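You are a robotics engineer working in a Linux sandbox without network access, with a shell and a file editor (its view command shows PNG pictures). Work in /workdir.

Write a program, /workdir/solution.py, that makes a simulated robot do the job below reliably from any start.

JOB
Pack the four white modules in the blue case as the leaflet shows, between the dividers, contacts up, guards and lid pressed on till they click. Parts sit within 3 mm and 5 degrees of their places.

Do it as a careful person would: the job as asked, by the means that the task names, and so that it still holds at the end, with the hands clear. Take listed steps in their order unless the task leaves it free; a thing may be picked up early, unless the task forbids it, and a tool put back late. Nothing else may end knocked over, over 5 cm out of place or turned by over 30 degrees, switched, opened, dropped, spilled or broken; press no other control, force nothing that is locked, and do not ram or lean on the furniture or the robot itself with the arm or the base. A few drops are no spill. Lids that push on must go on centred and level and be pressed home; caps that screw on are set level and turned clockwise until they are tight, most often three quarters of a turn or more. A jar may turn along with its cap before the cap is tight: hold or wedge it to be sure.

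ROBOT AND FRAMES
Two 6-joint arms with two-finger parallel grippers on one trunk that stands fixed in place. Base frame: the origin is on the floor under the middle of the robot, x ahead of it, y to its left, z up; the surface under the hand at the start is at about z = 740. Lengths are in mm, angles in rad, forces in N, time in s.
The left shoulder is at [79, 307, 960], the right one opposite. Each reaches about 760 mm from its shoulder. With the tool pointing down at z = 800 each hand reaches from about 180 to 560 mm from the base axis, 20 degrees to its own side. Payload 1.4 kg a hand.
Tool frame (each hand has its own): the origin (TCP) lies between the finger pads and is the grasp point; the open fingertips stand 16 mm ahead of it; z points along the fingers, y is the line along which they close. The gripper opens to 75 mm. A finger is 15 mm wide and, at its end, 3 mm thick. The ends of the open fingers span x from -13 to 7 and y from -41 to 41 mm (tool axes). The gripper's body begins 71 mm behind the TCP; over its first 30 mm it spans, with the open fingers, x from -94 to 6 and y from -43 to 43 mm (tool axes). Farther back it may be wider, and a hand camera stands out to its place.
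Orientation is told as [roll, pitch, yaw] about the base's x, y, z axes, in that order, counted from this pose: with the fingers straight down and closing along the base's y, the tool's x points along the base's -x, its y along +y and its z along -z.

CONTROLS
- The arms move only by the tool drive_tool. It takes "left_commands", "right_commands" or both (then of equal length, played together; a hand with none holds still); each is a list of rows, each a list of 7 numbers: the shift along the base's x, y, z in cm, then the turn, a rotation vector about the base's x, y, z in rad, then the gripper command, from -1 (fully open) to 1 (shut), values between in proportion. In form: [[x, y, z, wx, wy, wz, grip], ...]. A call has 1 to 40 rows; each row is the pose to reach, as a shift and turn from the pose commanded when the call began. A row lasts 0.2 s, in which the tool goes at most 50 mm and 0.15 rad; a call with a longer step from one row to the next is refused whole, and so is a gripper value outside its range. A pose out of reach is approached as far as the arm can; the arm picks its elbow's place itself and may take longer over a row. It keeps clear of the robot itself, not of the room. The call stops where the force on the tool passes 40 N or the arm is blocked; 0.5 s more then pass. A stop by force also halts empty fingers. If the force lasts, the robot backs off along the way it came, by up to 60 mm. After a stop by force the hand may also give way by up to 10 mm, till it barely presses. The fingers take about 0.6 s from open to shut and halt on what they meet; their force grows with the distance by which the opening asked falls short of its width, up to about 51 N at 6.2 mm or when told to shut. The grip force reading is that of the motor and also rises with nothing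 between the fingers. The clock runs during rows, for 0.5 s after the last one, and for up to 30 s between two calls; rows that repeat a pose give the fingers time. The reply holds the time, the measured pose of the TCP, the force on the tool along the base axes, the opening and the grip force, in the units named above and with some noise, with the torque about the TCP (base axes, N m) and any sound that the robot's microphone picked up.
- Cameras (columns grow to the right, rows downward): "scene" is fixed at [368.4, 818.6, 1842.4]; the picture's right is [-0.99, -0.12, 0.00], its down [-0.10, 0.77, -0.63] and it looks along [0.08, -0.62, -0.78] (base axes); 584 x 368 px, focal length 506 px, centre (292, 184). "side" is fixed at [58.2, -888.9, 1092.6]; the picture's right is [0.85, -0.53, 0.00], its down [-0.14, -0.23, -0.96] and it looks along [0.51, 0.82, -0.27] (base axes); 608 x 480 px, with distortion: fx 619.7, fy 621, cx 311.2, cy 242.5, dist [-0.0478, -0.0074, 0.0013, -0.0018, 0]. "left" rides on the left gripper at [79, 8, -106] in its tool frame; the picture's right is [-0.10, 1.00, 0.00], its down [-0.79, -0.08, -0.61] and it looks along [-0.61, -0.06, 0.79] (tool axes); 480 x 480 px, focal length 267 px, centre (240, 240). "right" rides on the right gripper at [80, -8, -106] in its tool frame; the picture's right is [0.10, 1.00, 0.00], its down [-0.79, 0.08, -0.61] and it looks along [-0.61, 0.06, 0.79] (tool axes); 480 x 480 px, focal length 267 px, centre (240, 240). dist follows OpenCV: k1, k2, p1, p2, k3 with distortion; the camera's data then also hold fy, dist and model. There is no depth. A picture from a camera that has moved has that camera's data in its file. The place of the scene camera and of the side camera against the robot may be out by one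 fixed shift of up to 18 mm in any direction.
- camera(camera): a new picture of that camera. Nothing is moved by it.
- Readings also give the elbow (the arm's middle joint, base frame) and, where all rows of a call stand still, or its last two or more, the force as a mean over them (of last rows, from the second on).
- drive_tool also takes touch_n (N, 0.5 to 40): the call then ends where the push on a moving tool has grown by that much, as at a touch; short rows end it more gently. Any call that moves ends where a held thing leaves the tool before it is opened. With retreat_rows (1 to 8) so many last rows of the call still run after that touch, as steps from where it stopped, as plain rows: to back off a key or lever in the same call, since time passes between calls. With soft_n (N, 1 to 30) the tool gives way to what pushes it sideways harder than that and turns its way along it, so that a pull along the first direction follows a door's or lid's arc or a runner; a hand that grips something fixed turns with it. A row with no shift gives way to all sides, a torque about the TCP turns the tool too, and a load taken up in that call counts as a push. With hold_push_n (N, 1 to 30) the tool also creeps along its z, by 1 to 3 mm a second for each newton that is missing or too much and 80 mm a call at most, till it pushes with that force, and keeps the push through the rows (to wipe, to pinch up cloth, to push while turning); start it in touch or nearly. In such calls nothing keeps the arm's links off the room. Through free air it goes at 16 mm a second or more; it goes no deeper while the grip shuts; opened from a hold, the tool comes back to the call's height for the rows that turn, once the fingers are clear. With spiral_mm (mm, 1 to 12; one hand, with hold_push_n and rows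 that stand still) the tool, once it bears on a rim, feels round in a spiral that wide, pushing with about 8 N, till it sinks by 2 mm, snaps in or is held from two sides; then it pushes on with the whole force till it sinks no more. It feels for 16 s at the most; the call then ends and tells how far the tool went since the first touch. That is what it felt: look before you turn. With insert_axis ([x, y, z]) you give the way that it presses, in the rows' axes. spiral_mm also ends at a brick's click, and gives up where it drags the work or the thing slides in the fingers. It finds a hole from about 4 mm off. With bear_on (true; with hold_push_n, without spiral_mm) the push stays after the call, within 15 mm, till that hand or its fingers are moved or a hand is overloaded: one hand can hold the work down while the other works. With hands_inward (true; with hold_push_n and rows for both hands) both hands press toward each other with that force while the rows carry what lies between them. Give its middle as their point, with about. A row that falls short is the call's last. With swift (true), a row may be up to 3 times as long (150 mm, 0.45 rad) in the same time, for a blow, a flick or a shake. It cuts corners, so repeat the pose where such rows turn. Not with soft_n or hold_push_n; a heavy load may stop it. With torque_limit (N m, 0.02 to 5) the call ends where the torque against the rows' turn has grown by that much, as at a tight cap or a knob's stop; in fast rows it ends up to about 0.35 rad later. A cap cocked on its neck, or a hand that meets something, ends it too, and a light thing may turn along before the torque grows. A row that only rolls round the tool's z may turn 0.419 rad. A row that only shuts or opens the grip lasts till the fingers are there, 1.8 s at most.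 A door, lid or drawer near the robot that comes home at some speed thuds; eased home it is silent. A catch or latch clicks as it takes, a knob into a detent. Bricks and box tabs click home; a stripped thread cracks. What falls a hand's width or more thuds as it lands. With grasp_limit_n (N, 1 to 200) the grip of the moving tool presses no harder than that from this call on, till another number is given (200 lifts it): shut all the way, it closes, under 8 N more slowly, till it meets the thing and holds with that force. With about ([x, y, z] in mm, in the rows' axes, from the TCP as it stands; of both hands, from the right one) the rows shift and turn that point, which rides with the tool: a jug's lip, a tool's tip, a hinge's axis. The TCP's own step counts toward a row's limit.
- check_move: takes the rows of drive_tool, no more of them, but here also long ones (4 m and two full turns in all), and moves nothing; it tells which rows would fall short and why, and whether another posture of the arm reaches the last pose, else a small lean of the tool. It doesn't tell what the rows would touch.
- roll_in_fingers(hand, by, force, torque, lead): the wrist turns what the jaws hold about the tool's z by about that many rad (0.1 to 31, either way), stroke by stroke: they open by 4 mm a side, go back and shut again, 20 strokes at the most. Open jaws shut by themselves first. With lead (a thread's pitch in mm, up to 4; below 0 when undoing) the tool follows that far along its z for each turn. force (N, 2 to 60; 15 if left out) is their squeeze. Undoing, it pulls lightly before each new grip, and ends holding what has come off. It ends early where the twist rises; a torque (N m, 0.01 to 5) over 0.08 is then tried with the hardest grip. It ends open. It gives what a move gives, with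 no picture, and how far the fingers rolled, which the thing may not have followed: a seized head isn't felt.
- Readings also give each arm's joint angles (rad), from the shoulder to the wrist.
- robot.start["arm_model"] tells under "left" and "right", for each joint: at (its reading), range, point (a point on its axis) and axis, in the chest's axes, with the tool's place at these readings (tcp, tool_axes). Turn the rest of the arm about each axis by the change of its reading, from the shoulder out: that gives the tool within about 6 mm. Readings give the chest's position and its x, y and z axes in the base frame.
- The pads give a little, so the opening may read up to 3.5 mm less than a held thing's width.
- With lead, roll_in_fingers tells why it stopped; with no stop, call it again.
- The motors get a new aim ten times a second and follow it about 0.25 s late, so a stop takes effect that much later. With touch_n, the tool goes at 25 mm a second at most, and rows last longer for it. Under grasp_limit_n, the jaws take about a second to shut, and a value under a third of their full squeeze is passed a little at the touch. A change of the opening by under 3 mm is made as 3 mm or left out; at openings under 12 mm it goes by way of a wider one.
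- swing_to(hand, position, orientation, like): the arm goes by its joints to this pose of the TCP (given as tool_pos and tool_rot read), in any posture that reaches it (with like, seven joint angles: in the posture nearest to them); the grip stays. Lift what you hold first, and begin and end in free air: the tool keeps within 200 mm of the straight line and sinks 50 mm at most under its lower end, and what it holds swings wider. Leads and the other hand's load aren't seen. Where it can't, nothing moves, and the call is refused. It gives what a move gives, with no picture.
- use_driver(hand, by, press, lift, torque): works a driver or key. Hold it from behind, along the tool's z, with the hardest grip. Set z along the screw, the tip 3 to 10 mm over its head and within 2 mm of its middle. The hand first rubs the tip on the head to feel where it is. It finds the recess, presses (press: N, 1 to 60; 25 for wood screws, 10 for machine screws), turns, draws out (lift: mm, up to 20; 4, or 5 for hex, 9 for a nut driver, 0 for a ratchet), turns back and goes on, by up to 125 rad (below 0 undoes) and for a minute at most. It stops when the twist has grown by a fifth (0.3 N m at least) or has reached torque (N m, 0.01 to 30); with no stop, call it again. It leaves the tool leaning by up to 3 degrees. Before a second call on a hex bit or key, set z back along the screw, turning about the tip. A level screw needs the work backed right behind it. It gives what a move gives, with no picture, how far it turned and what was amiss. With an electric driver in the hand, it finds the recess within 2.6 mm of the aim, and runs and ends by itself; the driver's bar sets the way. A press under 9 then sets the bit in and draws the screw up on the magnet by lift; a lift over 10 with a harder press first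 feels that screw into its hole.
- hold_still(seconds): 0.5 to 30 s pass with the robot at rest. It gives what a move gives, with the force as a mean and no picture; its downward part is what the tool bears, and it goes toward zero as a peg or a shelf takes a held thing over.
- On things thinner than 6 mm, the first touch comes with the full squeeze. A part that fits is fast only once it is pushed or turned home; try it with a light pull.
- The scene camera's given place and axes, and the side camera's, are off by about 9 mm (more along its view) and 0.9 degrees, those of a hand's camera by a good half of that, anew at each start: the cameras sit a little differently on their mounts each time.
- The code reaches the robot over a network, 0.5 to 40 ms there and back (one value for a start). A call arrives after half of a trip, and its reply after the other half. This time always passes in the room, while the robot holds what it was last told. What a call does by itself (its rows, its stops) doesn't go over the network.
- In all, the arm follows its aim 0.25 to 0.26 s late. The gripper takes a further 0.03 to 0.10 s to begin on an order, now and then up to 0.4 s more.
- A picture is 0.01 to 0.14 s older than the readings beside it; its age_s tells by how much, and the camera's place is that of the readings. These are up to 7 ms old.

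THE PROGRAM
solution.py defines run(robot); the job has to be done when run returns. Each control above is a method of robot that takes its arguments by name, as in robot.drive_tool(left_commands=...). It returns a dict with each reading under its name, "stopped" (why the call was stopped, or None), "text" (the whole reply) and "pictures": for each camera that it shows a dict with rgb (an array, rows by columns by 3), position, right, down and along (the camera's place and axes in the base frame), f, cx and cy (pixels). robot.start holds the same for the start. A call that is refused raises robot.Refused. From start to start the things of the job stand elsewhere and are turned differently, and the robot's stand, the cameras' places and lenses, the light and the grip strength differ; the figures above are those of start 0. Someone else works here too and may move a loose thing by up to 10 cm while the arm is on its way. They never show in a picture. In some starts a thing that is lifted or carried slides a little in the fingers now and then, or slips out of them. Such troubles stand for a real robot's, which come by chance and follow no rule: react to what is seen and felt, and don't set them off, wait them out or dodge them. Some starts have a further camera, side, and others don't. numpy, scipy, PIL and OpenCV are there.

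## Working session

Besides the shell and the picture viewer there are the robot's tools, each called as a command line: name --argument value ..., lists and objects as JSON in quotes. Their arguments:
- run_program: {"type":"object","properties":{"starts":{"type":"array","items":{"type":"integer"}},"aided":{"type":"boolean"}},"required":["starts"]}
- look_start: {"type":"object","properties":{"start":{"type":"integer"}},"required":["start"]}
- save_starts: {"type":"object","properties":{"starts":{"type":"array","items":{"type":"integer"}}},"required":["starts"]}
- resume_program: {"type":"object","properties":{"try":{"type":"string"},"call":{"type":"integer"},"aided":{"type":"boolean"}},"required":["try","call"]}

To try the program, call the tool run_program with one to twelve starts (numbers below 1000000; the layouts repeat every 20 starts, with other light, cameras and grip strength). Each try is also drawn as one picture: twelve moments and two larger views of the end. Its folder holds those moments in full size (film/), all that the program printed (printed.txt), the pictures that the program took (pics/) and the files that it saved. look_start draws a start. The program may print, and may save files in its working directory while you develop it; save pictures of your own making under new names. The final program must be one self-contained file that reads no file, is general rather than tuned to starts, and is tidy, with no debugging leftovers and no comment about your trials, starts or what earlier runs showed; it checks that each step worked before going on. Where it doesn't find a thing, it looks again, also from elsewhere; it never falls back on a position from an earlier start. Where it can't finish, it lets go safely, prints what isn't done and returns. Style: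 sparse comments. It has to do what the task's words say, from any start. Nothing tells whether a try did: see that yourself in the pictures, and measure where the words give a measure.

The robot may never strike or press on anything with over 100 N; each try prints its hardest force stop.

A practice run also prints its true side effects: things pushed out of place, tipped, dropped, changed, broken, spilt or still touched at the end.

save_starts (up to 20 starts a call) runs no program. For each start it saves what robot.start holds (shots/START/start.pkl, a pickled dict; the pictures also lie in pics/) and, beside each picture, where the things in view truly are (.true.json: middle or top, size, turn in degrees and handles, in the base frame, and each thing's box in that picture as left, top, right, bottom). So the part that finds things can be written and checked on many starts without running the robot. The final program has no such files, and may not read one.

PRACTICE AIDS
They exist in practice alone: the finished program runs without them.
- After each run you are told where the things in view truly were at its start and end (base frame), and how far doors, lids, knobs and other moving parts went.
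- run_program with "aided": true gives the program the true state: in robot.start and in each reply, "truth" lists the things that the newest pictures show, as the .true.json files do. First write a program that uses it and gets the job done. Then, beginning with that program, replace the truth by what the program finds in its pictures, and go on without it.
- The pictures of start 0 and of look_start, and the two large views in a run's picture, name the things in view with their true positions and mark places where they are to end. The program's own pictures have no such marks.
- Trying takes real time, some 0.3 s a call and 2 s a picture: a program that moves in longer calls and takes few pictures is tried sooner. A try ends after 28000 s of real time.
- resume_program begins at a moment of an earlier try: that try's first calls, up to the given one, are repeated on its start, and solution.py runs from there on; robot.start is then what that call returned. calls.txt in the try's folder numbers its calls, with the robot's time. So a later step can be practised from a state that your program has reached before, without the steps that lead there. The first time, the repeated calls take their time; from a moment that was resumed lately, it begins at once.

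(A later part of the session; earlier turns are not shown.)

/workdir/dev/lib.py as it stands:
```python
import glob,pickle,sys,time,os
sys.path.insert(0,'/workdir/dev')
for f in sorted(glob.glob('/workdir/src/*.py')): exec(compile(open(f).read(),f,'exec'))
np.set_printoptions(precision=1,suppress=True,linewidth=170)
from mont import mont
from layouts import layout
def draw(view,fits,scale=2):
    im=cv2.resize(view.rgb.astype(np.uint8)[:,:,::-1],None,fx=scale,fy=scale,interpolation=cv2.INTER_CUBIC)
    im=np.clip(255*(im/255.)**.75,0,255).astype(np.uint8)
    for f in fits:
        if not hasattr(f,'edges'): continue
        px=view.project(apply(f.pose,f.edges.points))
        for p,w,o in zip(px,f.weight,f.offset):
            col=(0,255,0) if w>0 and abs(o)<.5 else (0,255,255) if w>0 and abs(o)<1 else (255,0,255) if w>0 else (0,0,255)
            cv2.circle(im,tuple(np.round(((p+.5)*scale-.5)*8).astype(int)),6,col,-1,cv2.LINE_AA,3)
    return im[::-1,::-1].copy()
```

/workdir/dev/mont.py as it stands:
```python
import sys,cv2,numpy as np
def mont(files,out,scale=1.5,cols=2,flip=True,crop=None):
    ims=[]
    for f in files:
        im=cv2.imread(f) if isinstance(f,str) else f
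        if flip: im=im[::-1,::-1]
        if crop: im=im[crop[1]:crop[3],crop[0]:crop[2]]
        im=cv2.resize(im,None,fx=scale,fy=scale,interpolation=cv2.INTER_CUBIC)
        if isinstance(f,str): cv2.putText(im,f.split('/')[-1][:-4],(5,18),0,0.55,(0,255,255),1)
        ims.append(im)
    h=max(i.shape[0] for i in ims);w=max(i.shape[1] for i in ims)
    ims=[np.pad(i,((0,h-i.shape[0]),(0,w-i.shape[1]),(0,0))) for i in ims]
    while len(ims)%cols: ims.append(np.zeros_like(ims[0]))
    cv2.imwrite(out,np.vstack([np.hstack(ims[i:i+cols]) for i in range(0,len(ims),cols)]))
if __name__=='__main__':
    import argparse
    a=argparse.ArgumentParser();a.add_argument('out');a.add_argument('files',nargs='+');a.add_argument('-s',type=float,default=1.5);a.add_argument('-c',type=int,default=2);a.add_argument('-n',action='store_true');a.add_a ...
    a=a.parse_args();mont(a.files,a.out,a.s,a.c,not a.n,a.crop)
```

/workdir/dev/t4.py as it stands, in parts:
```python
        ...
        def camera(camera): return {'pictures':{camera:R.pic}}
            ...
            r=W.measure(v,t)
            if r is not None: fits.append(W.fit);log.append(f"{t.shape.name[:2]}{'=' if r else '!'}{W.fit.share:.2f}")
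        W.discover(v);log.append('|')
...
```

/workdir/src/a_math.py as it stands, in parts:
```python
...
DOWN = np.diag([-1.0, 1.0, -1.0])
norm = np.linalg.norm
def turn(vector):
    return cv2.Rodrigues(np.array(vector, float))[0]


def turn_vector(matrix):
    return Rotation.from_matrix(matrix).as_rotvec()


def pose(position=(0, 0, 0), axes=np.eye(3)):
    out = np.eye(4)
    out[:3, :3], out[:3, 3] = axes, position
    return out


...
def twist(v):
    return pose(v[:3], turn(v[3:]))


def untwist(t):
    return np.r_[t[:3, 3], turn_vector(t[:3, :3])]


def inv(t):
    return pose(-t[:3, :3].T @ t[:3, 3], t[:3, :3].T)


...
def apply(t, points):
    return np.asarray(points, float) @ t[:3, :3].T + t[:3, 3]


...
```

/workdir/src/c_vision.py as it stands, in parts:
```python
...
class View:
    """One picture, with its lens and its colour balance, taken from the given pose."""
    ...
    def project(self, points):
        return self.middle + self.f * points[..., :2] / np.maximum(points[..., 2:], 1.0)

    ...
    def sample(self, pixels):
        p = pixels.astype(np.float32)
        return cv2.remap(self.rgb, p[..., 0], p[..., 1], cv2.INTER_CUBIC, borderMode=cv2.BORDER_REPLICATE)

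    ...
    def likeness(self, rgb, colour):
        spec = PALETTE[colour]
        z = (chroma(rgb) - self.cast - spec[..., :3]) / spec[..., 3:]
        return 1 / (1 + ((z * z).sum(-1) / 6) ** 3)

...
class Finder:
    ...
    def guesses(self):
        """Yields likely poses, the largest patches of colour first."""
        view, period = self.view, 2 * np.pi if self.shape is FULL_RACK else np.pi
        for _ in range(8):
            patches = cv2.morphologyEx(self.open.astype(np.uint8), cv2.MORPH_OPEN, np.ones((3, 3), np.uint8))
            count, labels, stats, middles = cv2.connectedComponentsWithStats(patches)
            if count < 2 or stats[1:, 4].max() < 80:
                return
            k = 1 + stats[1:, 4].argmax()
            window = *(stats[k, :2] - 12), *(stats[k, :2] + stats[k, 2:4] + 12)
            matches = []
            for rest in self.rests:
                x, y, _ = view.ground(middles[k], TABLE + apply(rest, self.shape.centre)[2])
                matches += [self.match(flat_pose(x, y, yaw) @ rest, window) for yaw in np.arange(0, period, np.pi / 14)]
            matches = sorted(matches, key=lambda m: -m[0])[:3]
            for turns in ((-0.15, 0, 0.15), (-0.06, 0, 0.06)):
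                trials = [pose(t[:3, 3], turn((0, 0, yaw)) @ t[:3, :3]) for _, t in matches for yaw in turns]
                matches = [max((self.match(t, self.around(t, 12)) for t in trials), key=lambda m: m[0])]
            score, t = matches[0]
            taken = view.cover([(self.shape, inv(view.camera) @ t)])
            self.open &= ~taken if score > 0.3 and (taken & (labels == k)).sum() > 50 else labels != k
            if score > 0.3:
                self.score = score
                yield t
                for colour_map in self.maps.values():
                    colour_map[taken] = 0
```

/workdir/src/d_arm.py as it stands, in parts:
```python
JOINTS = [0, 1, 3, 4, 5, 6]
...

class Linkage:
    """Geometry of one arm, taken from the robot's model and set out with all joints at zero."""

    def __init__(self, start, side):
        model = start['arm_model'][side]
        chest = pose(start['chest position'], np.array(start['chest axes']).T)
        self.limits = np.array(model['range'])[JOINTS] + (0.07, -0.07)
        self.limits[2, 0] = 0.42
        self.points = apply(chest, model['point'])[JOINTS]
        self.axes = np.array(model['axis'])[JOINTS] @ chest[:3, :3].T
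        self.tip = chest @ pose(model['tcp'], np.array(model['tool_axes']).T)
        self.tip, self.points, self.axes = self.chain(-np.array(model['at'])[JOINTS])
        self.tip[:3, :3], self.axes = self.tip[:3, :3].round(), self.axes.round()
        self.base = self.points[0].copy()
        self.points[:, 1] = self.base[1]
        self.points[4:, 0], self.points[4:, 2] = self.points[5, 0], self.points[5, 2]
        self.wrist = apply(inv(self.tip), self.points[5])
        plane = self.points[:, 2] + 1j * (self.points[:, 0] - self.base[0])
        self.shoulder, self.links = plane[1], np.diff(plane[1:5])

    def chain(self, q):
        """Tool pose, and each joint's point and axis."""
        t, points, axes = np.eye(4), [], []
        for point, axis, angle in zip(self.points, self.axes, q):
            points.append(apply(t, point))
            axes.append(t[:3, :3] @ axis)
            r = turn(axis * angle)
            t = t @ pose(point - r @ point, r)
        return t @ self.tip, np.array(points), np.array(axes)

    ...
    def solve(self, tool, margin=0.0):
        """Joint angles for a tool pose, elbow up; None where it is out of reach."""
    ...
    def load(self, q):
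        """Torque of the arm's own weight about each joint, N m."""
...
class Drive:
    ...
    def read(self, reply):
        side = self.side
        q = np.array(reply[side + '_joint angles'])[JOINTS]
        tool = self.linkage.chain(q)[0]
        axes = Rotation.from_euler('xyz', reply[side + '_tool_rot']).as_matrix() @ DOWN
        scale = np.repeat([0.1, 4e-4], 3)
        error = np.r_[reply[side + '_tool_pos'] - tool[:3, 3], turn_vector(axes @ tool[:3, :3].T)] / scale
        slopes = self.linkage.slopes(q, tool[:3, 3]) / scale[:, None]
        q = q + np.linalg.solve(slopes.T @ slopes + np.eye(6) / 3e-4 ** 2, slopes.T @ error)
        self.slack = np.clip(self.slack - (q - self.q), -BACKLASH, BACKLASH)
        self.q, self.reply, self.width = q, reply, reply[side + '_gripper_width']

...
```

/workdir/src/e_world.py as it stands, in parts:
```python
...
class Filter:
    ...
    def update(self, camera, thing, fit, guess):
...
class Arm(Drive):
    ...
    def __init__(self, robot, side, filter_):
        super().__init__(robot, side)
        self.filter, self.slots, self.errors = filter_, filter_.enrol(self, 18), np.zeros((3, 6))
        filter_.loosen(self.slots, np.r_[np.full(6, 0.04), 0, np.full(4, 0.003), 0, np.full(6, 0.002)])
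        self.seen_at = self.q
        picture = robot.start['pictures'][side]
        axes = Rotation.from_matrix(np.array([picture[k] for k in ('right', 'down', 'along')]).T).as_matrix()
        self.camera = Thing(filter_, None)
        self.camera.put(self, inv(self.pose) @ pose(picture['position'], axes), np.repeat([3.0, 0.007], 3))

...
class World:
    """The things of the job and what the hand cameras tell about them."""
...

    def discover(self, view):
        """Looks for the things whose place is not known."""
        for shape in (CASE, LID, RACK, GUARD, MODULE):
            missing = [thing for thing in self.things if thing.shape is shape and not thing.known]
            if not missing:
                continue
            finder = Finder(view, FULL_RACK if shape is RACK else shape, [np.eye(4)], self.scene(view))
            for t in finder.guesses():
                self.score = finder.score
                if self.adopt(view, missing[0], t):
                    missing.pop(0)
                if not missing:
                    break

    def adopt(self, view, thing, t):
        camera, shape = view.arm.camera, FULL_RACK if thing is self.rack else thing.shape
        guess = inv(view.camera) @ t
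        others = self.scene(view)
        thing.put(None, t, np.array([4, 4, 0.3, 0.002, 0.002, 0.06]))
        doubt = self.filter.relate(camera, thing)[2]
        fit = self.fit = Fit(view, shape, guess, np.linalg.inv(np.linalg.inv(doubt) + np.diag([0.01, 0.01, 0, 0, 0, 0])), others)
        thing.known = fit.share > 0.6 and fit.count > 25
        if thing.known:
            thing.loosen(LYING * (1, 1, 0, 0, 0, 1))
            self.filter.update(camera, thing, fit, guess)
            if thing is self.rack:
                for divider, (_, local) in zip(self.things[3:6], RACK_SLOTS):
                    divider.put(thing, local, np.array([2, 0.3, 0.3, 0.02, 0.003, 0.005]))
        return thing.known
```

View /workdir/view/a.png

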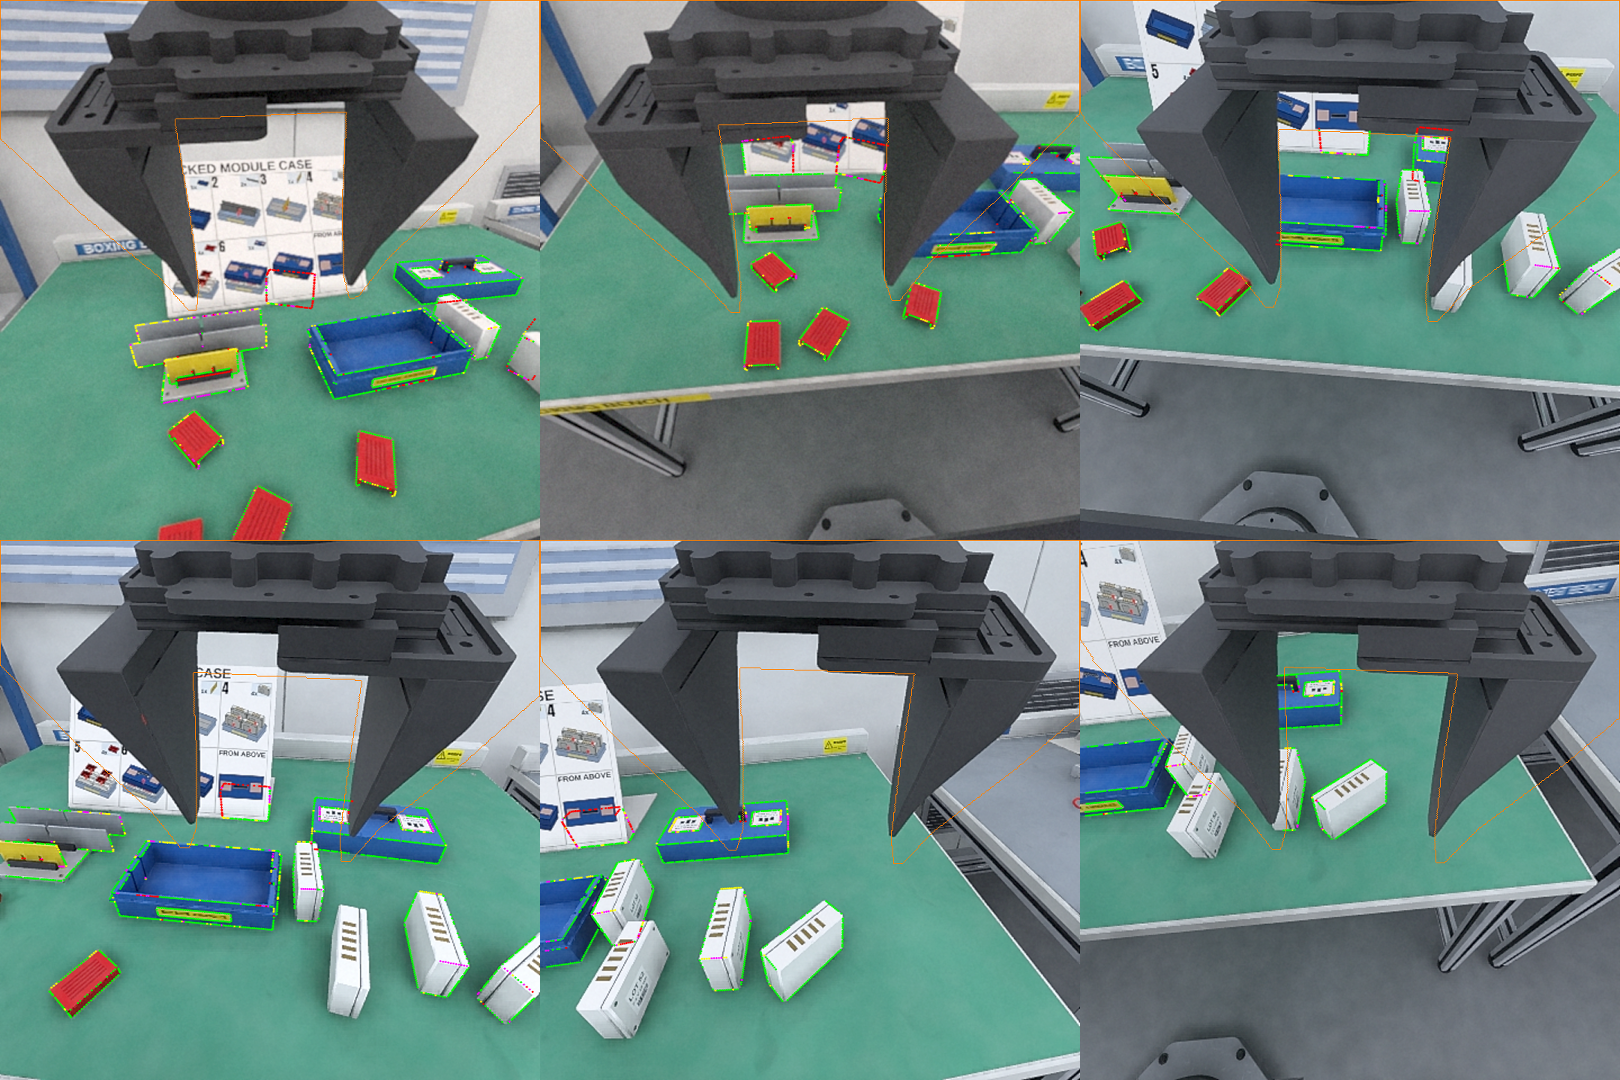

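```bash
cd /workdir; python3 dev/t4.py 0 4 6 9 11 13 15 | sed -E 's/[a-z]{2}=(0\.[89].|1\.00) //g'
```

```text
0 ca+0.64/0.84 li+0.45/0.98 ra+0.76/0.80 gu+0.73/0.96 gu+0.74/0.96 mo-0.45/0.54 mo-0.35/0.45 mo-0.33/0.13 | li=0.70 ca=0.68 gu+0.75/0.92 gu+0.75/0.82 mo+0.45/0.70 | li=0.69 mo=0.72 mo+0.53/0.80 mo-0.32/0.47 mo+0.33/1.00 | mo!0.24 mo+0.73/0.99 | mo!0.40 | mo=0.64 | 12.5s
    -9,4,-0 -8,3,0 -7,10,1 -7,11,1 -7,11,1 395,306,68 -8,1,0 -8,1,0 -8,3,0 -11,5,-0 -11,5,0 -12,5,0 -13,6,0
4 ca+0.68/0.82 li+0.49/0.81 ra+0.76/0.78 gu+0.75/0.91 gu+0.58/0.98 gu+0.44/0.91 mo+0.51/0.97 mo-0.41/0.36 | gu+0.74/0.84 mo-0.42/0.22 | li=0.74 ca=0.73 mo=0.68 mo+0.78/0.98 mo-0.39/0.35 | li=0.78 ca=0.65 cr=0.77 mo+0.56/1.00 mo+0.49/0.97 | | mo!1.00 | 12.4s
    6,7,1 10,9,1 4,10,1 4,12,1 5,12,1 9,6,1 13,7,1 10,6,2 11,6,1 3,4,1 1,6,1 -1,5,1 -2,5,2
6 ca-0.31/0.29 ra+0.76/0.97 gu+0.74/1.00 gu+0.73/0.88 mo-0.42/0.55 mo-0.34/0.37 mo-0.30/0.36 mo-0.34/0.24 | gu+0.77/1.00 gu+0.77/0.86 mo-0.34/0.36 | ca+0.69/0.96 mo+0.33/0.64 mo+0.68/0.91 mo-0.32/0.13 mo-0.33/0.04 | ra=0.75 li+0.67/0.97 mo-0.41/0.39 mo-0.32/0.10 mo-0.30/0.09 | mo+0.76/0.98 mo-0.35/0.17 mo+0.38/1.00 | | 23.4s
    15,0,-0 14,-1,-0 19,1,0 17,2,-1 17,1,-1 -89,338,-74 14,1,-1 13,-1,-0 13,-1,0 16,-0,-1 15,-0,-1 17,1,-1 16,1,-1
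9 li+0.31/0.87 ra+0.77/0.83 gu+0.76/0.90 gu+0.75/0.96 gu+0.72/0.97 gu+0.73/0.91 mo-0.41/0.34 mo-0.30/0.19 mo-0.37/0.43 mo-0.31/0.46 mo-0.37/0.15 | mo-0.42/0.22 | ra=0.73 ca+0.63/0.91 mo+0.63/0.99 mo-0.40/0.46 mo+0.48/0.99 mo-0.31/0.24 | mo-0.35/0.12 mo-0.33/0.14 | li=0.54 ca!0.23 mo!0.08 mo!0.07 mo+0.61/1.00 mo+0.76/0.99 | li!0.42 ca!0.29 mo!0.20 mo!0.11 | 18.5s
    -1,3,0 1,6,1 0,5,1 0,7,1 0,7,1 1,2,1 1,4,1 -7,-20,1 -5,-18,1 -3,3,0 -2,3,-0 -4,3,-1 -3,3,0
11 ca+0.32/0.94 ra+0.78/0.91 gu+0.40/0.71 mo-0.33/0.26 mo+0.49/0.71 | gu!0.38 gu+0.75/1.00 gu+0.73/0.94 | mo!0.41 gu!0.41 gu+0.70/0.96 mo+0.30/0.73 mo+0.70/1.00 mo-0.32/0.10 mo-0.32/0.09 | mo!0.41 li+0.40/0.99 mo-0.32/0.17 mo-0.32/0.10 mo-0.32/0.31 mo-0.30/0.51 | mo-0.35/0.37 mo+0.48/1.00 | mo!0.28 | 17.4s
    13,1,0 14,1,1 15,3,1 12,1,0 12,1,0 467,317,44 -74,309,58 13,1,0 15,-1,0 18,-1,-89 12,1,1 12,2,1 12,1,0
13 ca+0.58/0.98 li+0.44/0.97 ra+0.76/0.97 gu+0.76/0.96 gu+0.74/0.99 gu+0.75/0.93 mo-0.32/0.21 mo-0.42/0.53 | gu+0.77/1.00 mo-0.33/0.44 | mo+0.69/0.99 mo-0.34/0.46 mo+0.39/0.96 mo+0.64/0.92 mo+0.67/1.00 | cr=0.65 | | | 11.4s
    -3,-3,0 -2,-3,-0 -3,2,2 -3,3,1 -3,4,2 -2,-4,0 -2,-4,0 -3,-3,-0 -3,-3,-0 -3,-3,0 -3,-2,0 -4,-4,0 -3,-2,-0
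15 ra+0.69/0.85 gu+0.74/0.96 gu+0.72/0.93 gu+0.75/0.99 mo-0.33/0.22 mo-0.34/0.38 mo-0.45/0.26 | cr!0.67 mo+0.34/0.65 | ca+0.55/0.82 gu+0.75/1.00 mo+0.48/0.99 mo-0.42/0.27 | li+0.33/1.00 mo-0.41/0.43 mo-0.32/0.16 mo-0.31/0.13 mo-0.32/0.35 mo-0.30/0.46 | ca=0.66 mo!0.30 mo-0.37/0.32 mo+0.74/0.96 mo-0.34/0.49 mo+0.77/1.00 | ca=0.56 lo!0.64 lo!0.12 mo!0.15 gu!0.13 | 19.0s
    2,-14,-0 -4,-6,-1 8,-11,-0 7,-13,-0 8,-13,-0 -95,644,59 1,-13,-0 -4,-5,-1 -3,-4,-0 4,-12,-0 4,-12,-1 6,-13,-0 3,-14,-0
```

```bash
cd /workdir; cat > dev/t5.py <<'E'
exec(open('/workdir/dev/lib.py').read())
ims=[]
for s in (0,4,6,9,11,13,15,16):
    st,S=pickle.load(open(f'/workdir/runs/013_start{s}/survey.pkl','rb'))
    class R: start=st
    W=World(R)
    for A in W.arms:
        e=[]
        for d in S:
            if d['side']!=A.side: continue
            p=d['pic'];G=pose(p['position'],np.array([p[k] for k in('right','down','along')]).T)
            u=untwist(inv(A.linkage.chain(d['q'])[0]@A.camera.local)@G);e.append('%.1f/%.1f'%(norm(u[:3]),1e3*norm(u[3:])))
        P=[d['pic'] for d in S if d['side']==A.side]
        print(s,A.side,e,'f',P[0]['f'],P[0]['cx'],P[0]['cy'],A.camera.local[:3,3],A.camera.local[:3,2]*100,d['width'])
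        if s in(0,9,16):
            v=View(P[0],np.eye(4));v.rgb=np.max([p['rgb'] for p in P],0).astype(np.float32)
            Y,Z=np.meshgrid(np.arange(-66,66,.25),np.arange(-50,30,.25))
            im=v.sample(v.project(apply(inv(A.camera.local),np.dstack([0*Y+6.5,Y,Z]))));im=(255*(im.clip(0,255)/255)**.5).astype(np.uint8)[:,:,::-1].copy()
            for y in(-37.5,37.5): cv2.line(im,(int((y+66)*4),0),(int((y+66)*4),320),(0,0,255))
            cv2.line(im,(0,264),(528,264),(0,0,255));ims.append(im)
mont(ims,'/workdir/view/a.png',1,3,False)
E
python3 dev/t5.py
```

```text
0 left ['0.9/2.4', '0.4/2.2'] f 267.1 240.0 240.0 [  80.7    7.1 -105.8] [-60.8  -6.   79.2] 75.0
0 right ['0.5/1.7', '0.2/2.9', '0.2/2.4', '0.5/2.6'] f 267.1 240.0 240.0 [  79.5   -7.5 -106.1] [-60.9   5.9  79.1] 75.0
4 left ['0.6/1.8', '0.3/3.1'] f 267.1 240.0 240.0 [  79.8    8.8 -105.8] [-60.8  -6.1  79.2] 75.0
4 right ['0.8/1.7', '0.4/1.9', '0.5/1.4', '0.7/1.4'] f 267.1 240.0 240.0 [  79.5   -8.4 -105.9] [-60.9   5.9  79.1] 75.0
6 left ['0.5/1.2', '0.3/1.1'] f 267.1 240.0 240.0 [  78.6    6.4 -105.8] [-60.9  -5.9  79.1] 75.0
6 right ['0.7/2.2', '0.3/0.3', '0.1/0.7', '0.1/0.9'] f 267.1 240.0 240.0 [  79.4   -8.1 -106.1] [-60.9   6.   79.1] 75.0
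9 left ['0.9/0.7', '0.2/0.6'] f 267.1 240.0 240.0 [  78.3    6.2 -105.9] [-60.8  -6.   79.2] 75.1
9 right ['0.2/2.6', '0.4/2.2', '0.4/1.8', '0.3/1.4'] f 267.1 240.0 240.0 [  79.7   -8.  -105.8] [-60.7   6.1  79.2] 75.1
11 left ['0.6/0.9', '0.7/1.9'] f 267.1 240.0 240.0 [  79.8    9.5 -106.3] [-61.1  -6.1  79. ] 75.0
11 right ['0.6/1.3', '0.5/1.8', '0.5/1.8', '0.5/1.2'] f 267.1 240.0 240.0 [  79.4   -7.5 -106. ] [-61.1   6.   78.9] 75.0
13 left ['0.5/1.4', '0.2/2.0'] f 267.1 240.0 240.0 [  81.4    8.3 -105.7] [-61.1  -6.1  78.9] 74.9
13 right ['0.4/1.0', '0.3/2.4', '0.6/3.0', '0.5/2.5'] f 267.1 240.0 240.0 [  79.3   -7.3 -105.6] [-61.    5.7  79. ] 74.9
15 left ['0.5/1.8', '0.3/1.6'] f 267.1 240.0 240.0 [  78.2    7.2 -105.8] [-60.9  -5.9  79.1] 75.0
15 right ['0.2/1.8', '0.3/1.7', '0.5/0.9', '0.3/0.9'] f 267.1 240.0 240.0 [  79.4   -7.8 -105.8] [-60.8   6.1  79.2] 75.0
16 left ['0.9/1.9', '0.6/2.0'] f 267.1 240.0 240.0 [  80.9    8.6 -105.9] [-61.   -5.9  79. ] 74.9
16 right ['0.5/1.8', '0.5/0.9', '0.5/2.1', '0.4/0.8'] f 267.1 240.0 240.0 [  79.1   -7.8 -105.6] [-60.8   6.   79.1] 74.9
```

View /workdir/view/a.png

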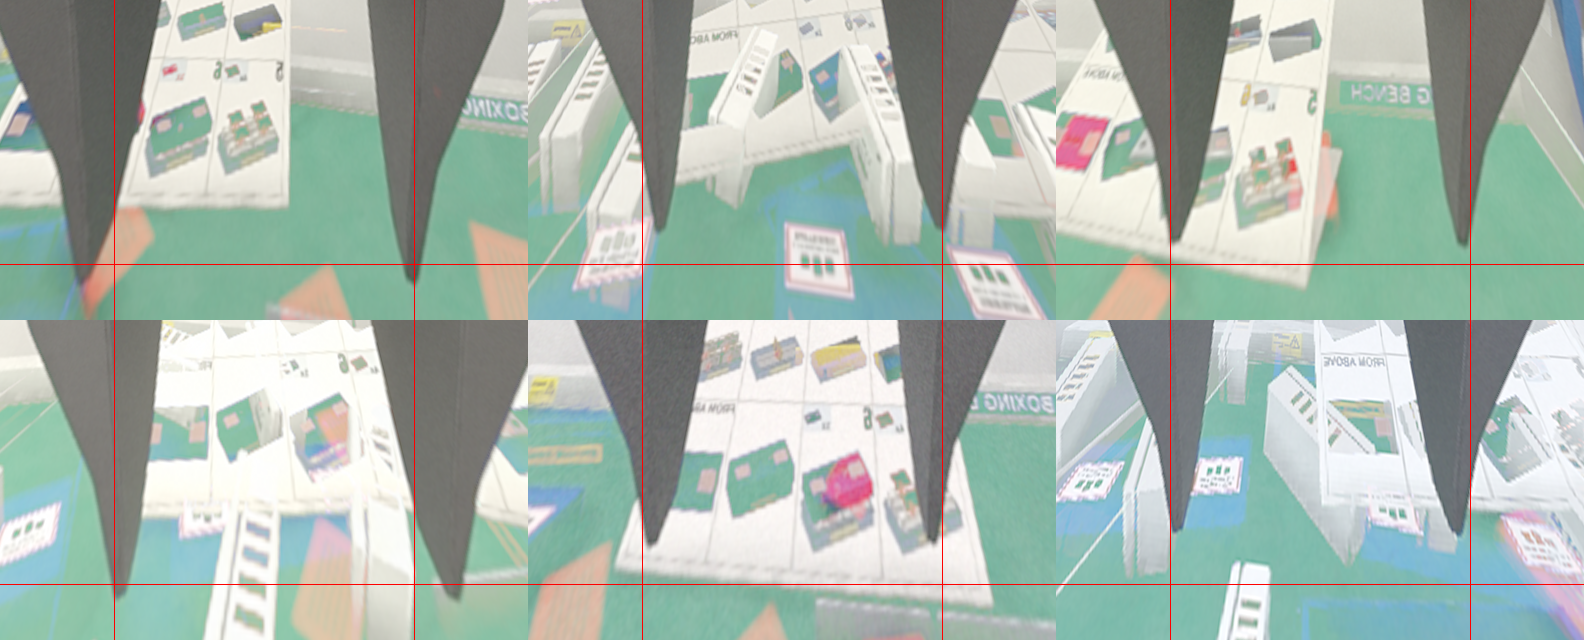

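```bash
cd /workdir; cat > dev/t6.py <<'E'
exec(open('/workdir/dev/lib.py').read())
from scipy.optimize import least_squares
np.set_printoptions(precision=3)
for run,side in(('008_start11','right'),('008_start10','left'),('006_start11','right')):
    st,L=pickle.load(open(f'/workdir/runs/{run}/log.pkl','rb'))
    D=[l['r'] for l in L if l['side']==side and side+'_tool_pos' in l['r']][::2]
    K=Linkage(st,side);s=1 if side=='left' else -1
    def setp(x):
        b=x[:2];K.points=np.array([[0,0,919],[x[2],0,x[3]],[x[2],0,x[3]+x[4]],[x[2]+x[5],0,x[3]+x[4]+x[6]],[x[2]+x[5],0,x[3]+x[4]+x[6]+x[7]],[x[2]+x[5],0,x[3]+x[4]+x[6]+x[7]]])+(*b,0)
        K.tip[:3,3]=K.points[5]+K.tip[:3,:3]@x[8:11]
    def res(x):
        setp(x);o=[]
        for r in D:
            t=K.chain(np.array(r[side+'_joint angles'])[JOINTS]+x[11:])[0];R=Rotation.from_euler('xyz',r[side+'_tool_rot']).as_matrix()@DOWN
            o+=[*(t[:3,3]-r[side+'_tool_pos']),*(300*turn_vector(R@t[:3,:3].T))]
        return np.r_[o,(x-x0)*np.r_[[.3]*11,[300]*6]]
    x0=np.r_[60,300*s,20,960,264,-60,245,74,44,0,166.3,np.zeros(6)]
    print(res(x0)[:-17].reshape(-1,6).mean(0),res(x0)[:-17].reshape(-1,6).std(0))
    r=least_squares(res,x0);print(r.x[:11],r.x[11:]*1e3,r.fun[:-17].reshape(-1,6).std(0),st['chest position'],st['chest axes'][0])
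    print(st['arm_model'][side]['axis'],st['arm_model'][side]['point'])
E
python3 dev/t6.py
```

```text
[ 0.001  0.045 -0.015  0.05   0.017 -0.02 ] [0.287 0.288 0.341 0.25  0.399 0.332]
[  60.046 -299.854   20.314  960.239  263.834  -59.868  244.893   74.438   44.081   -0.024  165.967] [-0.367 -0.303  0.17   0.144 -0.138 -0.298] [0.281 0.286 0.339 0.249 0.4   0.332] [0.1, -0.1, 960.0] [1.0, 0.0, 0.0]
[[0.0, 0.0, 1.0], [-0.0155, 0.9999, 0.0], [0.0, 0.0, 0.0], [-0.0155, 0.9999, 0.0], [-0.0155, 0.9999, 0.0], [-0.9999, -0.0155, -0.0024], [0.0022, 0.0126, -0.9999]] [[60.0, -300.0, -40.9], [80.0, -299.7, 0.0], [80.0, -299.7, 0.0], [56.4, -300.0, 262.9], [305.7, -296.2, 301.6], [345.3, -295.6, 227.7], [305.9, -295.7, 192.3]]
[-0.083  0.083 -0.051 -0.092 -0.043 -0.02 ] [0.251 0.267 0.215 0.237 0.289 0.306]
[ 60.315 299.894  19.901 960.207 263.843 -59.904 245.094  74.244  44.106   0.162 166.053] [ 0.259 -0.27   0.055  0.026 -0.177  0.193] [0.217 0.264 0.203 0.237 0.289 0.308] [-0.1, -0.0, 959.9] [1.0, -0.0004, 0.0]
[[0.0, 0.0, -1.0], [0.5392, 0.8422, 0.0], [0.0, 0.0, 0.0], [0.5392, 0.8422, 0.0], [0.5392, 0.8422, 0.0], [0.8421, -0.5392, 0.0037], [-0.0045, -0.0002, 1.0]] [[60.0, 300.0, -40.9], [76.8, 289.2, 0.0], [76.8, 289.2, 0.0], [148.2, 243.5, 250.0], [360.6, 107.5, 245.8], [394.1, 86.1, 172.0], [361.0, 107.4, 136.5]]
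[-0.07  -0.041 -0.038  0.073 -0.091 -0.058] [0.256 0.265 0.238 0.26  0.343 0.277]
[  60.266 -299.431   19.519  960.169  263.951  -59.746  244.984   74.105   43.769   -0.317  166.112] [-0.444 -0.114 -0.087 -0.149 -0.145 -0.254] [0.253 0.264 0.237 0.26  0.344 0.277] [0.1, -0.1, 960.0] [1.0, 0.0, 0.0]
[[0.0, 0.0, 1.0], [-0.0155, 0.9999, 0.0], [0.0, 0.0, 0.0], [-0.0155, 0.9999, 0.0], [-0.0155, 0.9999, 0.0], [-0.9999, -0.0155, -0.0024], [0.0022, 0.0126, -0.9999]] [[60.0, -300.0, -40.9], [80.0, -299.7, 0.0], [80.0, -299.7, 0.0], [56.4, -300.0, 262.9], [305.7, -296.2, 301.6], [345.3, -295.6, 227.7], [305.9, -295.7, 192.3]]
```

```bash
cd /workdir; python3 - <<'E'
s=open('/workdir/src/d_arm.py').read()
a=s.index('class Linkage');b=s.index('    def chain')
s=s[:a]+'''class Linkage:
    """Geometry of one arm, set out with all joints at zero."""

    def __init__(self, start, side):
        model, hand = start['arm_model'][side], 1 if side == 'left' else -1
        self.limits = np.array(model['range'])[JOINTS] + (0.07, -0.07)
        self.limits[2, 0] = 0.42
        self.base = np.round(np.add(start['chest position'], model['point'][0]))
        outline = np.cumsum([0, 41 + 20j, 264, 245 - 60j, 74, 0])
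        self.points = self.base + np.c_[outline.imag, np.zeros(6), outline.real]
        self.axes = np.array([(0, 0, -hand), (0, 1, 0), (0, 1, 0), (0, 1, 0), (-hand, 0, 0), (0, 1, 0)], float)
        self.wrist = np.array([-44, 0, -166.3])
        self.tip = pose(self.points[5], turn((hand * np.pi / 2, 0, 0))) @ pose(-self.wrist)
        self.shoulder, self.links = self.base[2] + outline[1], np.diff(outline[1:5])

'''+s[b:]
s=s.replace("np.repeat([0.1, 4e-4], 3)","np.repeat([0.12, 1e-3], 3)")
open('/workdir/src/d_arm.py','w').write(s)
E
python3 dev/t5.py | cut -c1-130 | sed -n '2p;4p;8p;14p;15p'; python3 - <<'E'
exec(open('/workdir/dev/lib.py').read())
np.set_printoptions(precision=4)
for s in (0,5):
    st=pickle.load(open(f'/workdir/shots/{s}/start.pkl','rb'));print(st['pictures']['left']['position'],st['pictures']['left']['along'])
    for side in('left','right'):
        K=Linkage(st,side);q=np.array(st[side+'_joint angles'])[JOINTS];print(K.chain(q)[0][:3,3]-st[side+'_tool_pos'],K.solve(K.chain(q)[0],-1)-q)
E
```

```text
0 right ['0.5/1.7', '0.2/2.9', '0.3/2.4', '0.5/2.6'] f 267.1 240.0 240.0 [  79.7   -7.5 -105.9] [-60.9   5.9  79.1] 75.0
4 right ['0.7/1.7', '0.4/1.9', '0.4/1.4', '0.7/1.4'] f 267.1 240.0 240.0 [  79.6   -8.4 -105.8] [-60.9   5.9  79.1] 75.0
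9 right ['0.2/2.6', '0.4/2.2', '0.4/1.8', '0.3/1.4'] f 267.1 240.0 240.0 [  79.6   -8.  -105.7] [-60.7   6.1  79.2] 75.1
15 right ['0.2/1.8', '0.3/1.7', '0.4/0.9', '0.4/0.9'] f 267.1 240.0 240.0 [  79.5   -7.9 -105.9] [-60.8   6.1  79.2] 75.0
16 left ['0.8/1.9', '0.6/2.0'] f 267.1 240.0 240.0 [  80.6    8.6 -105.9] [-61.   -5.9  79. ] 74.9
[ 219.   410.2 1071. ] [ 0.6004 -0.0528 -0.7979]
[0.047  0.1827 0.2869] [ 0. -0.  0.  0.  0.  0.]
[-0.035  -0.0946 -0.2744] [-0.  0.  0. -0.  0. -0.]
[ 218.5  404.2 1071.4] [ 0.596  -0.0486 -0.8015]
[ 0.0128 -0.1211  0.0598] [ 0.  0.  0. -0.  0.  0.]
[ 0.0691 -0.3477 -0.1461] [ 0.  0. -0.  0.  0.  0.]
```

```bash
cd /workdir; cat >> src/c_vision.py <<'E'


class TipFit:
    """Pose of the tool in its camera's frame, from the open fingertips as all the views show them."""

    def __init__(self, views, guess, opening):
        view, self.pose, self.found = views[0], guess, False
        dark = np.min([v.likeness(v.rgb, HAND) for v in views], axis=0).astype(np.float32)
        tips, found = np.array([(6.3, way * (opening / 2 + 1.2), FINGERTIP) for way in (-1, 1)]), []
        for tip in tips:
            plane = tip + np.stack(np.meshgrid(0, np.arange(-22, 22, 0.25), np.arange(-32, 25, 0.25)), -1)[:, 0]
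            pixels = view.project(apply(guess, plane)).astype(np.float32)
            labels = cv2.connectedComponents((cv2.remap(dark, pixels, None, cv2.INTER_LINEAR) > 0.3).astype(np.uint8))[1]
            if not labels[:, 0].any():
                return
            across, along = np.nonzero(labels == np.bincount(labels[:, 0][labels[:, 0] > 0]).argmax())
            found.append(pixels[round(across[along > along.max() - 6].mean()), along.max()])
        self.prior = np.diag(np.repeat([10, 0.01], 3) ** -2.0)
        for _ in range(4):
            pixels = [view.project(apply(self.pose @ twist(v), tips)).ravel() for v in np.eye(7, 6) * 1e-3]
            slopes, miss = (np.array(pixels[:6]) - pixels[6]).T / 1e-3, np.ravel(found) - pixels[6]
            self.information = slopes.T @ slopes
            pull = slopes.T @ miss - self.prior @ untwist(inv(guess) @ self.pose)
            self.pose = self.pose @ twist(np.linalg.solve(self.information + self.prior, pull))
        self.found = norm(miss) < 4 and norm(self.pose[:3, 3] - guess[:3, 3]) < 22
E
python3 - <<'E'
s=open('/workdir/src/e_world.py').read()
s=s.replace("np.repeat([3.0, 0.007], 3)","np.repeat([4.5, 0.008], 3)")
s=s.replace('''    def discover(self, view):''','''    def find_fingers(self, views):
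        arm = views[0].arm
        guess = inv(arm.camera.local)
        fit = self.fit = TipFit(views, guess, arm.width)
        if fit.found:
            self.filter.update(arm.camera, arm, fit, guess)
        return fit.found

    def discover(self, view):''')
s=s.replace("thing.known = fit.share > 0.6 and fit.count > 25","thing.known = fit.share > 0.77 and fit.count > 25")
open('/workdir/src/e_world.py','w').write(s)
s=open('/workdir/src/c_vision.py').read()
s=s.replace("score > 0.3","score > 0.42")
open('/workdir/src/c_vision.py','w').write(s)
s=open('/workdir/dev/t4.py').read()
s=s.replace("    for d in S:\n","""    for A in W.arms:
        V=[View(d['pic'],np.eye(4)) for d in S if d['side']==A.side][:2]
        for v in V: v.arm=A
        m=A.camera.local;print('   tips',W.find_fingers(V),A.camera.local[:3,3]-m[:3,3],end='')
    print()
    for d in S:
""")
s=s.replace("if r is not None: fits","if r is False and t.parent is None: t.known=False\n            if r is not None: fits")
open('/workdir/dev/t4.py','w').write(s)
E
python3 dev/t4.py 0 4 6 11 13 15 16 9| sed -E 's/[a-z]{2}=(0\.[89].|1\.00) //g'
```

```text
   tips True [-4.5  3.3  3.8]   tips False [0. 0. 0.]
0 ca+0.61/0.86 li+0.45/0.98 ra+0.77/0.80 gu+0.73/0.97 gu+0.74/0.94 mo-0.44/0.54 | gu+0.75/0.92 gu+0.75/0.80 mo-0.44/0.35 | li=0.69 lo=0.79 mo+0.51/0.78 | mo+0.73/0.99 mo+0.61/0.99 | mo+0.69/0.99 | | 14.4s
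    -8,5,-0 -6,5,0 -6,11,1 -6,11,1 -5,12,1 -6,3,0 -6,4,0 -6,3,0 -5,2,1 -9,5,-0 -9,6,1 -11,6,0 -12,7,0
   tips True [-1.5 -0.1  6.1]   tips True [-0.1 -1.4 11.9]
4 ca+0.68/0.83 li+0.49/0.80 ra+0.76/0.78 gu+0.75/0.88 gu+0.58/1.00 gu+0.44/0.91 mo+0.51/0.97 | ca=0.74 gu+0.74/0.84 | li=0.66 ca=0.77 lo!0.91 mo=0.67 mo-0.43/0.43 mo+0.78/0.98 | li=0.77 ca=0.65 cr=0.77 mo+0.57/1.00 mo+0.49/0.97 | | | 11.6s
    9,7,0 12,9,1 8,10,1 8,12,1 8,12,1 11,6,1 15,7,1 12,6,1 13,6,1 6,5,1 4,6,1 3,6,1 2,6,2
   tips True [ 4.9 -1.7  7.9]   tips True [ 1.  -1.6  0.8]
6 ra+0.79/0.97 gu+0.74/1.00 gu+0.73/0.91 | gu+0.76/1.00 gu+0.76/0.88 | lo!0.00 lo!0.00 ra=0.61 ca+0.70/0.97 mo+0.67/0.84 | li+0.67/0.97 | mo+0.74/0.98 | mo+0.77/0.99 mo+0.67/1.00 | 23.6s
    10,9,1 15,13,1 5,12,2 4,14,0 4,14,0 12,7,1 15,9,1 14,6,1 18,6,2 6,9,1 6,12,1 1,8,1 2,8,1
   tips True [-3.  -2.3  6.3]   tips True [-3.   1.8  7.4]
11 ra+0.71/0.94 mo-0.50/0.68 | gu+0.75/0.99 gu+0.74/0.91 gu+0.72/1.00 mo+0.50/0.81 | mo!0.08 ca+0.62/0.95 gu+0.70/0.96 mo+0.71/1.00 | | li+0.75/0.97 mo+0.48/1.00 mo+0.78/0.97 | mo+0.78/1.00 | 25.3s
    14,17,3 26,23,3 5,17,2 4,19,3 5,21,3 16,9,2 29,10,2 24,15,3 26,9,3 0,10,3 -3,10,3 5,10,2 9,12,3
   tips True [-2.5 -2.4 -0.2]   tips True [-4.1  4.1  0.6]
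13 ca+0.55/0.98 li+0.45/0.97 ra+0.76/0.97 gu+0.76/0.95 gu+0.74/0.98 gu+0.74/0.93 | gu+0.77/1.00 | li=0.69 mo+0.68/0.99 mo+0.76/0.99 mo+0.46/1.00 | lo=0.75 | mo+0.76/1.00 | | 12.7s
    -1,4,1 1,4,0 -3,9,2 -3,9,2 -3,11,2 0,2,1 -0,3,0 0,3,0 2,2,0 -2,4,0 -3,5,0 -3,4,0 -3,4,0
   tips True [-0.1  5.3  5.2]   tips True [ 3.5 -2.4 -8.7]
15 ra+0.76/0.87 gu+0.73/0.93 gu+0.72/0.92 gu+0.75/0.97 | | ca+0.59/0.82 gu+0.74/0.97 mo+0.48/0.97 | | li+0.65/0.97 mo+0.74/0.96 mo+0.77/1.00 | lo!0.21 lo!0.27 mo!0.16 gu!0.14 mo+0.78/1.00 mo+0.71/0.98 | 21.7s
    -4,-1,-0 -8,-3,-1 4,-12,-0 3,-13,-1 4,-14,-1 -5,2,-1 -8,-1,-1 -7,-1,-1 -7,2,-1 0,-12,-1 -1,-12,-1 2,-14,-1 none
   tips True [ 6.8  0.8 -0.7]   tips True [6.7 0.3 2.2]
16 ca+0.68/0.92 li+0.66/0.89 ra+0.67/0.80 gu+0.50/1.00 gu+0.72/0.97 gu+0.74/0.96 mo+0.45/0.97 | gu+0.70/1.00 | li=0.61 mo+0.72/0.99 mo+0.48/0.97 | mo+0.79/0.90 | | | 12.9s
    -7,0,-1 -9,-3,-1 1,4,0 1,5,-0 1,5,-0 -8,-1,-1 -9,-1,-1 -11,-2,-0 -8,0,-1 -5,2,-1 -6,2,-0 -4,1,-1 -5,3,-1
   tips True [ 5.   1.  -2.8]   tips True [-5.  -4.1  6.1]
9 ra+0.76/0.83 gu+0.76/0.92 gu+0.74/0.99 gu+0.72/0.97 gu+0.73/0.91 | | lo!0.06 lo!0.32 ra!0.43 cr!0.03 gu!0.00 gu!0.00 gu!0.18 gu!0.21 ca+0.61/0.92 gu+0.71/0.96 gu+0.72/0.96 gu+0.72/0.97 gu+0.66/0.97 mo+0.64/0.99 mo-0.51/0.71 | lo=0.57 cr!0.48 li+0.70/0.89 mo+0.57/1.00 | mo+0.60/1.00 mo+0.77/1.00 | li=0.75 | 24.1s
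    -18,-16,-2 -27,-22,-2 -7,-16,-2 -7,-17,-2 -7,-19,-2 -22,-15,-2 -25,-16,-2 -25,-12,-1 -28,-16,-2 -8,-12,-2 -14,-13,-3 -5,-15,-2 -11,-16,-2
```

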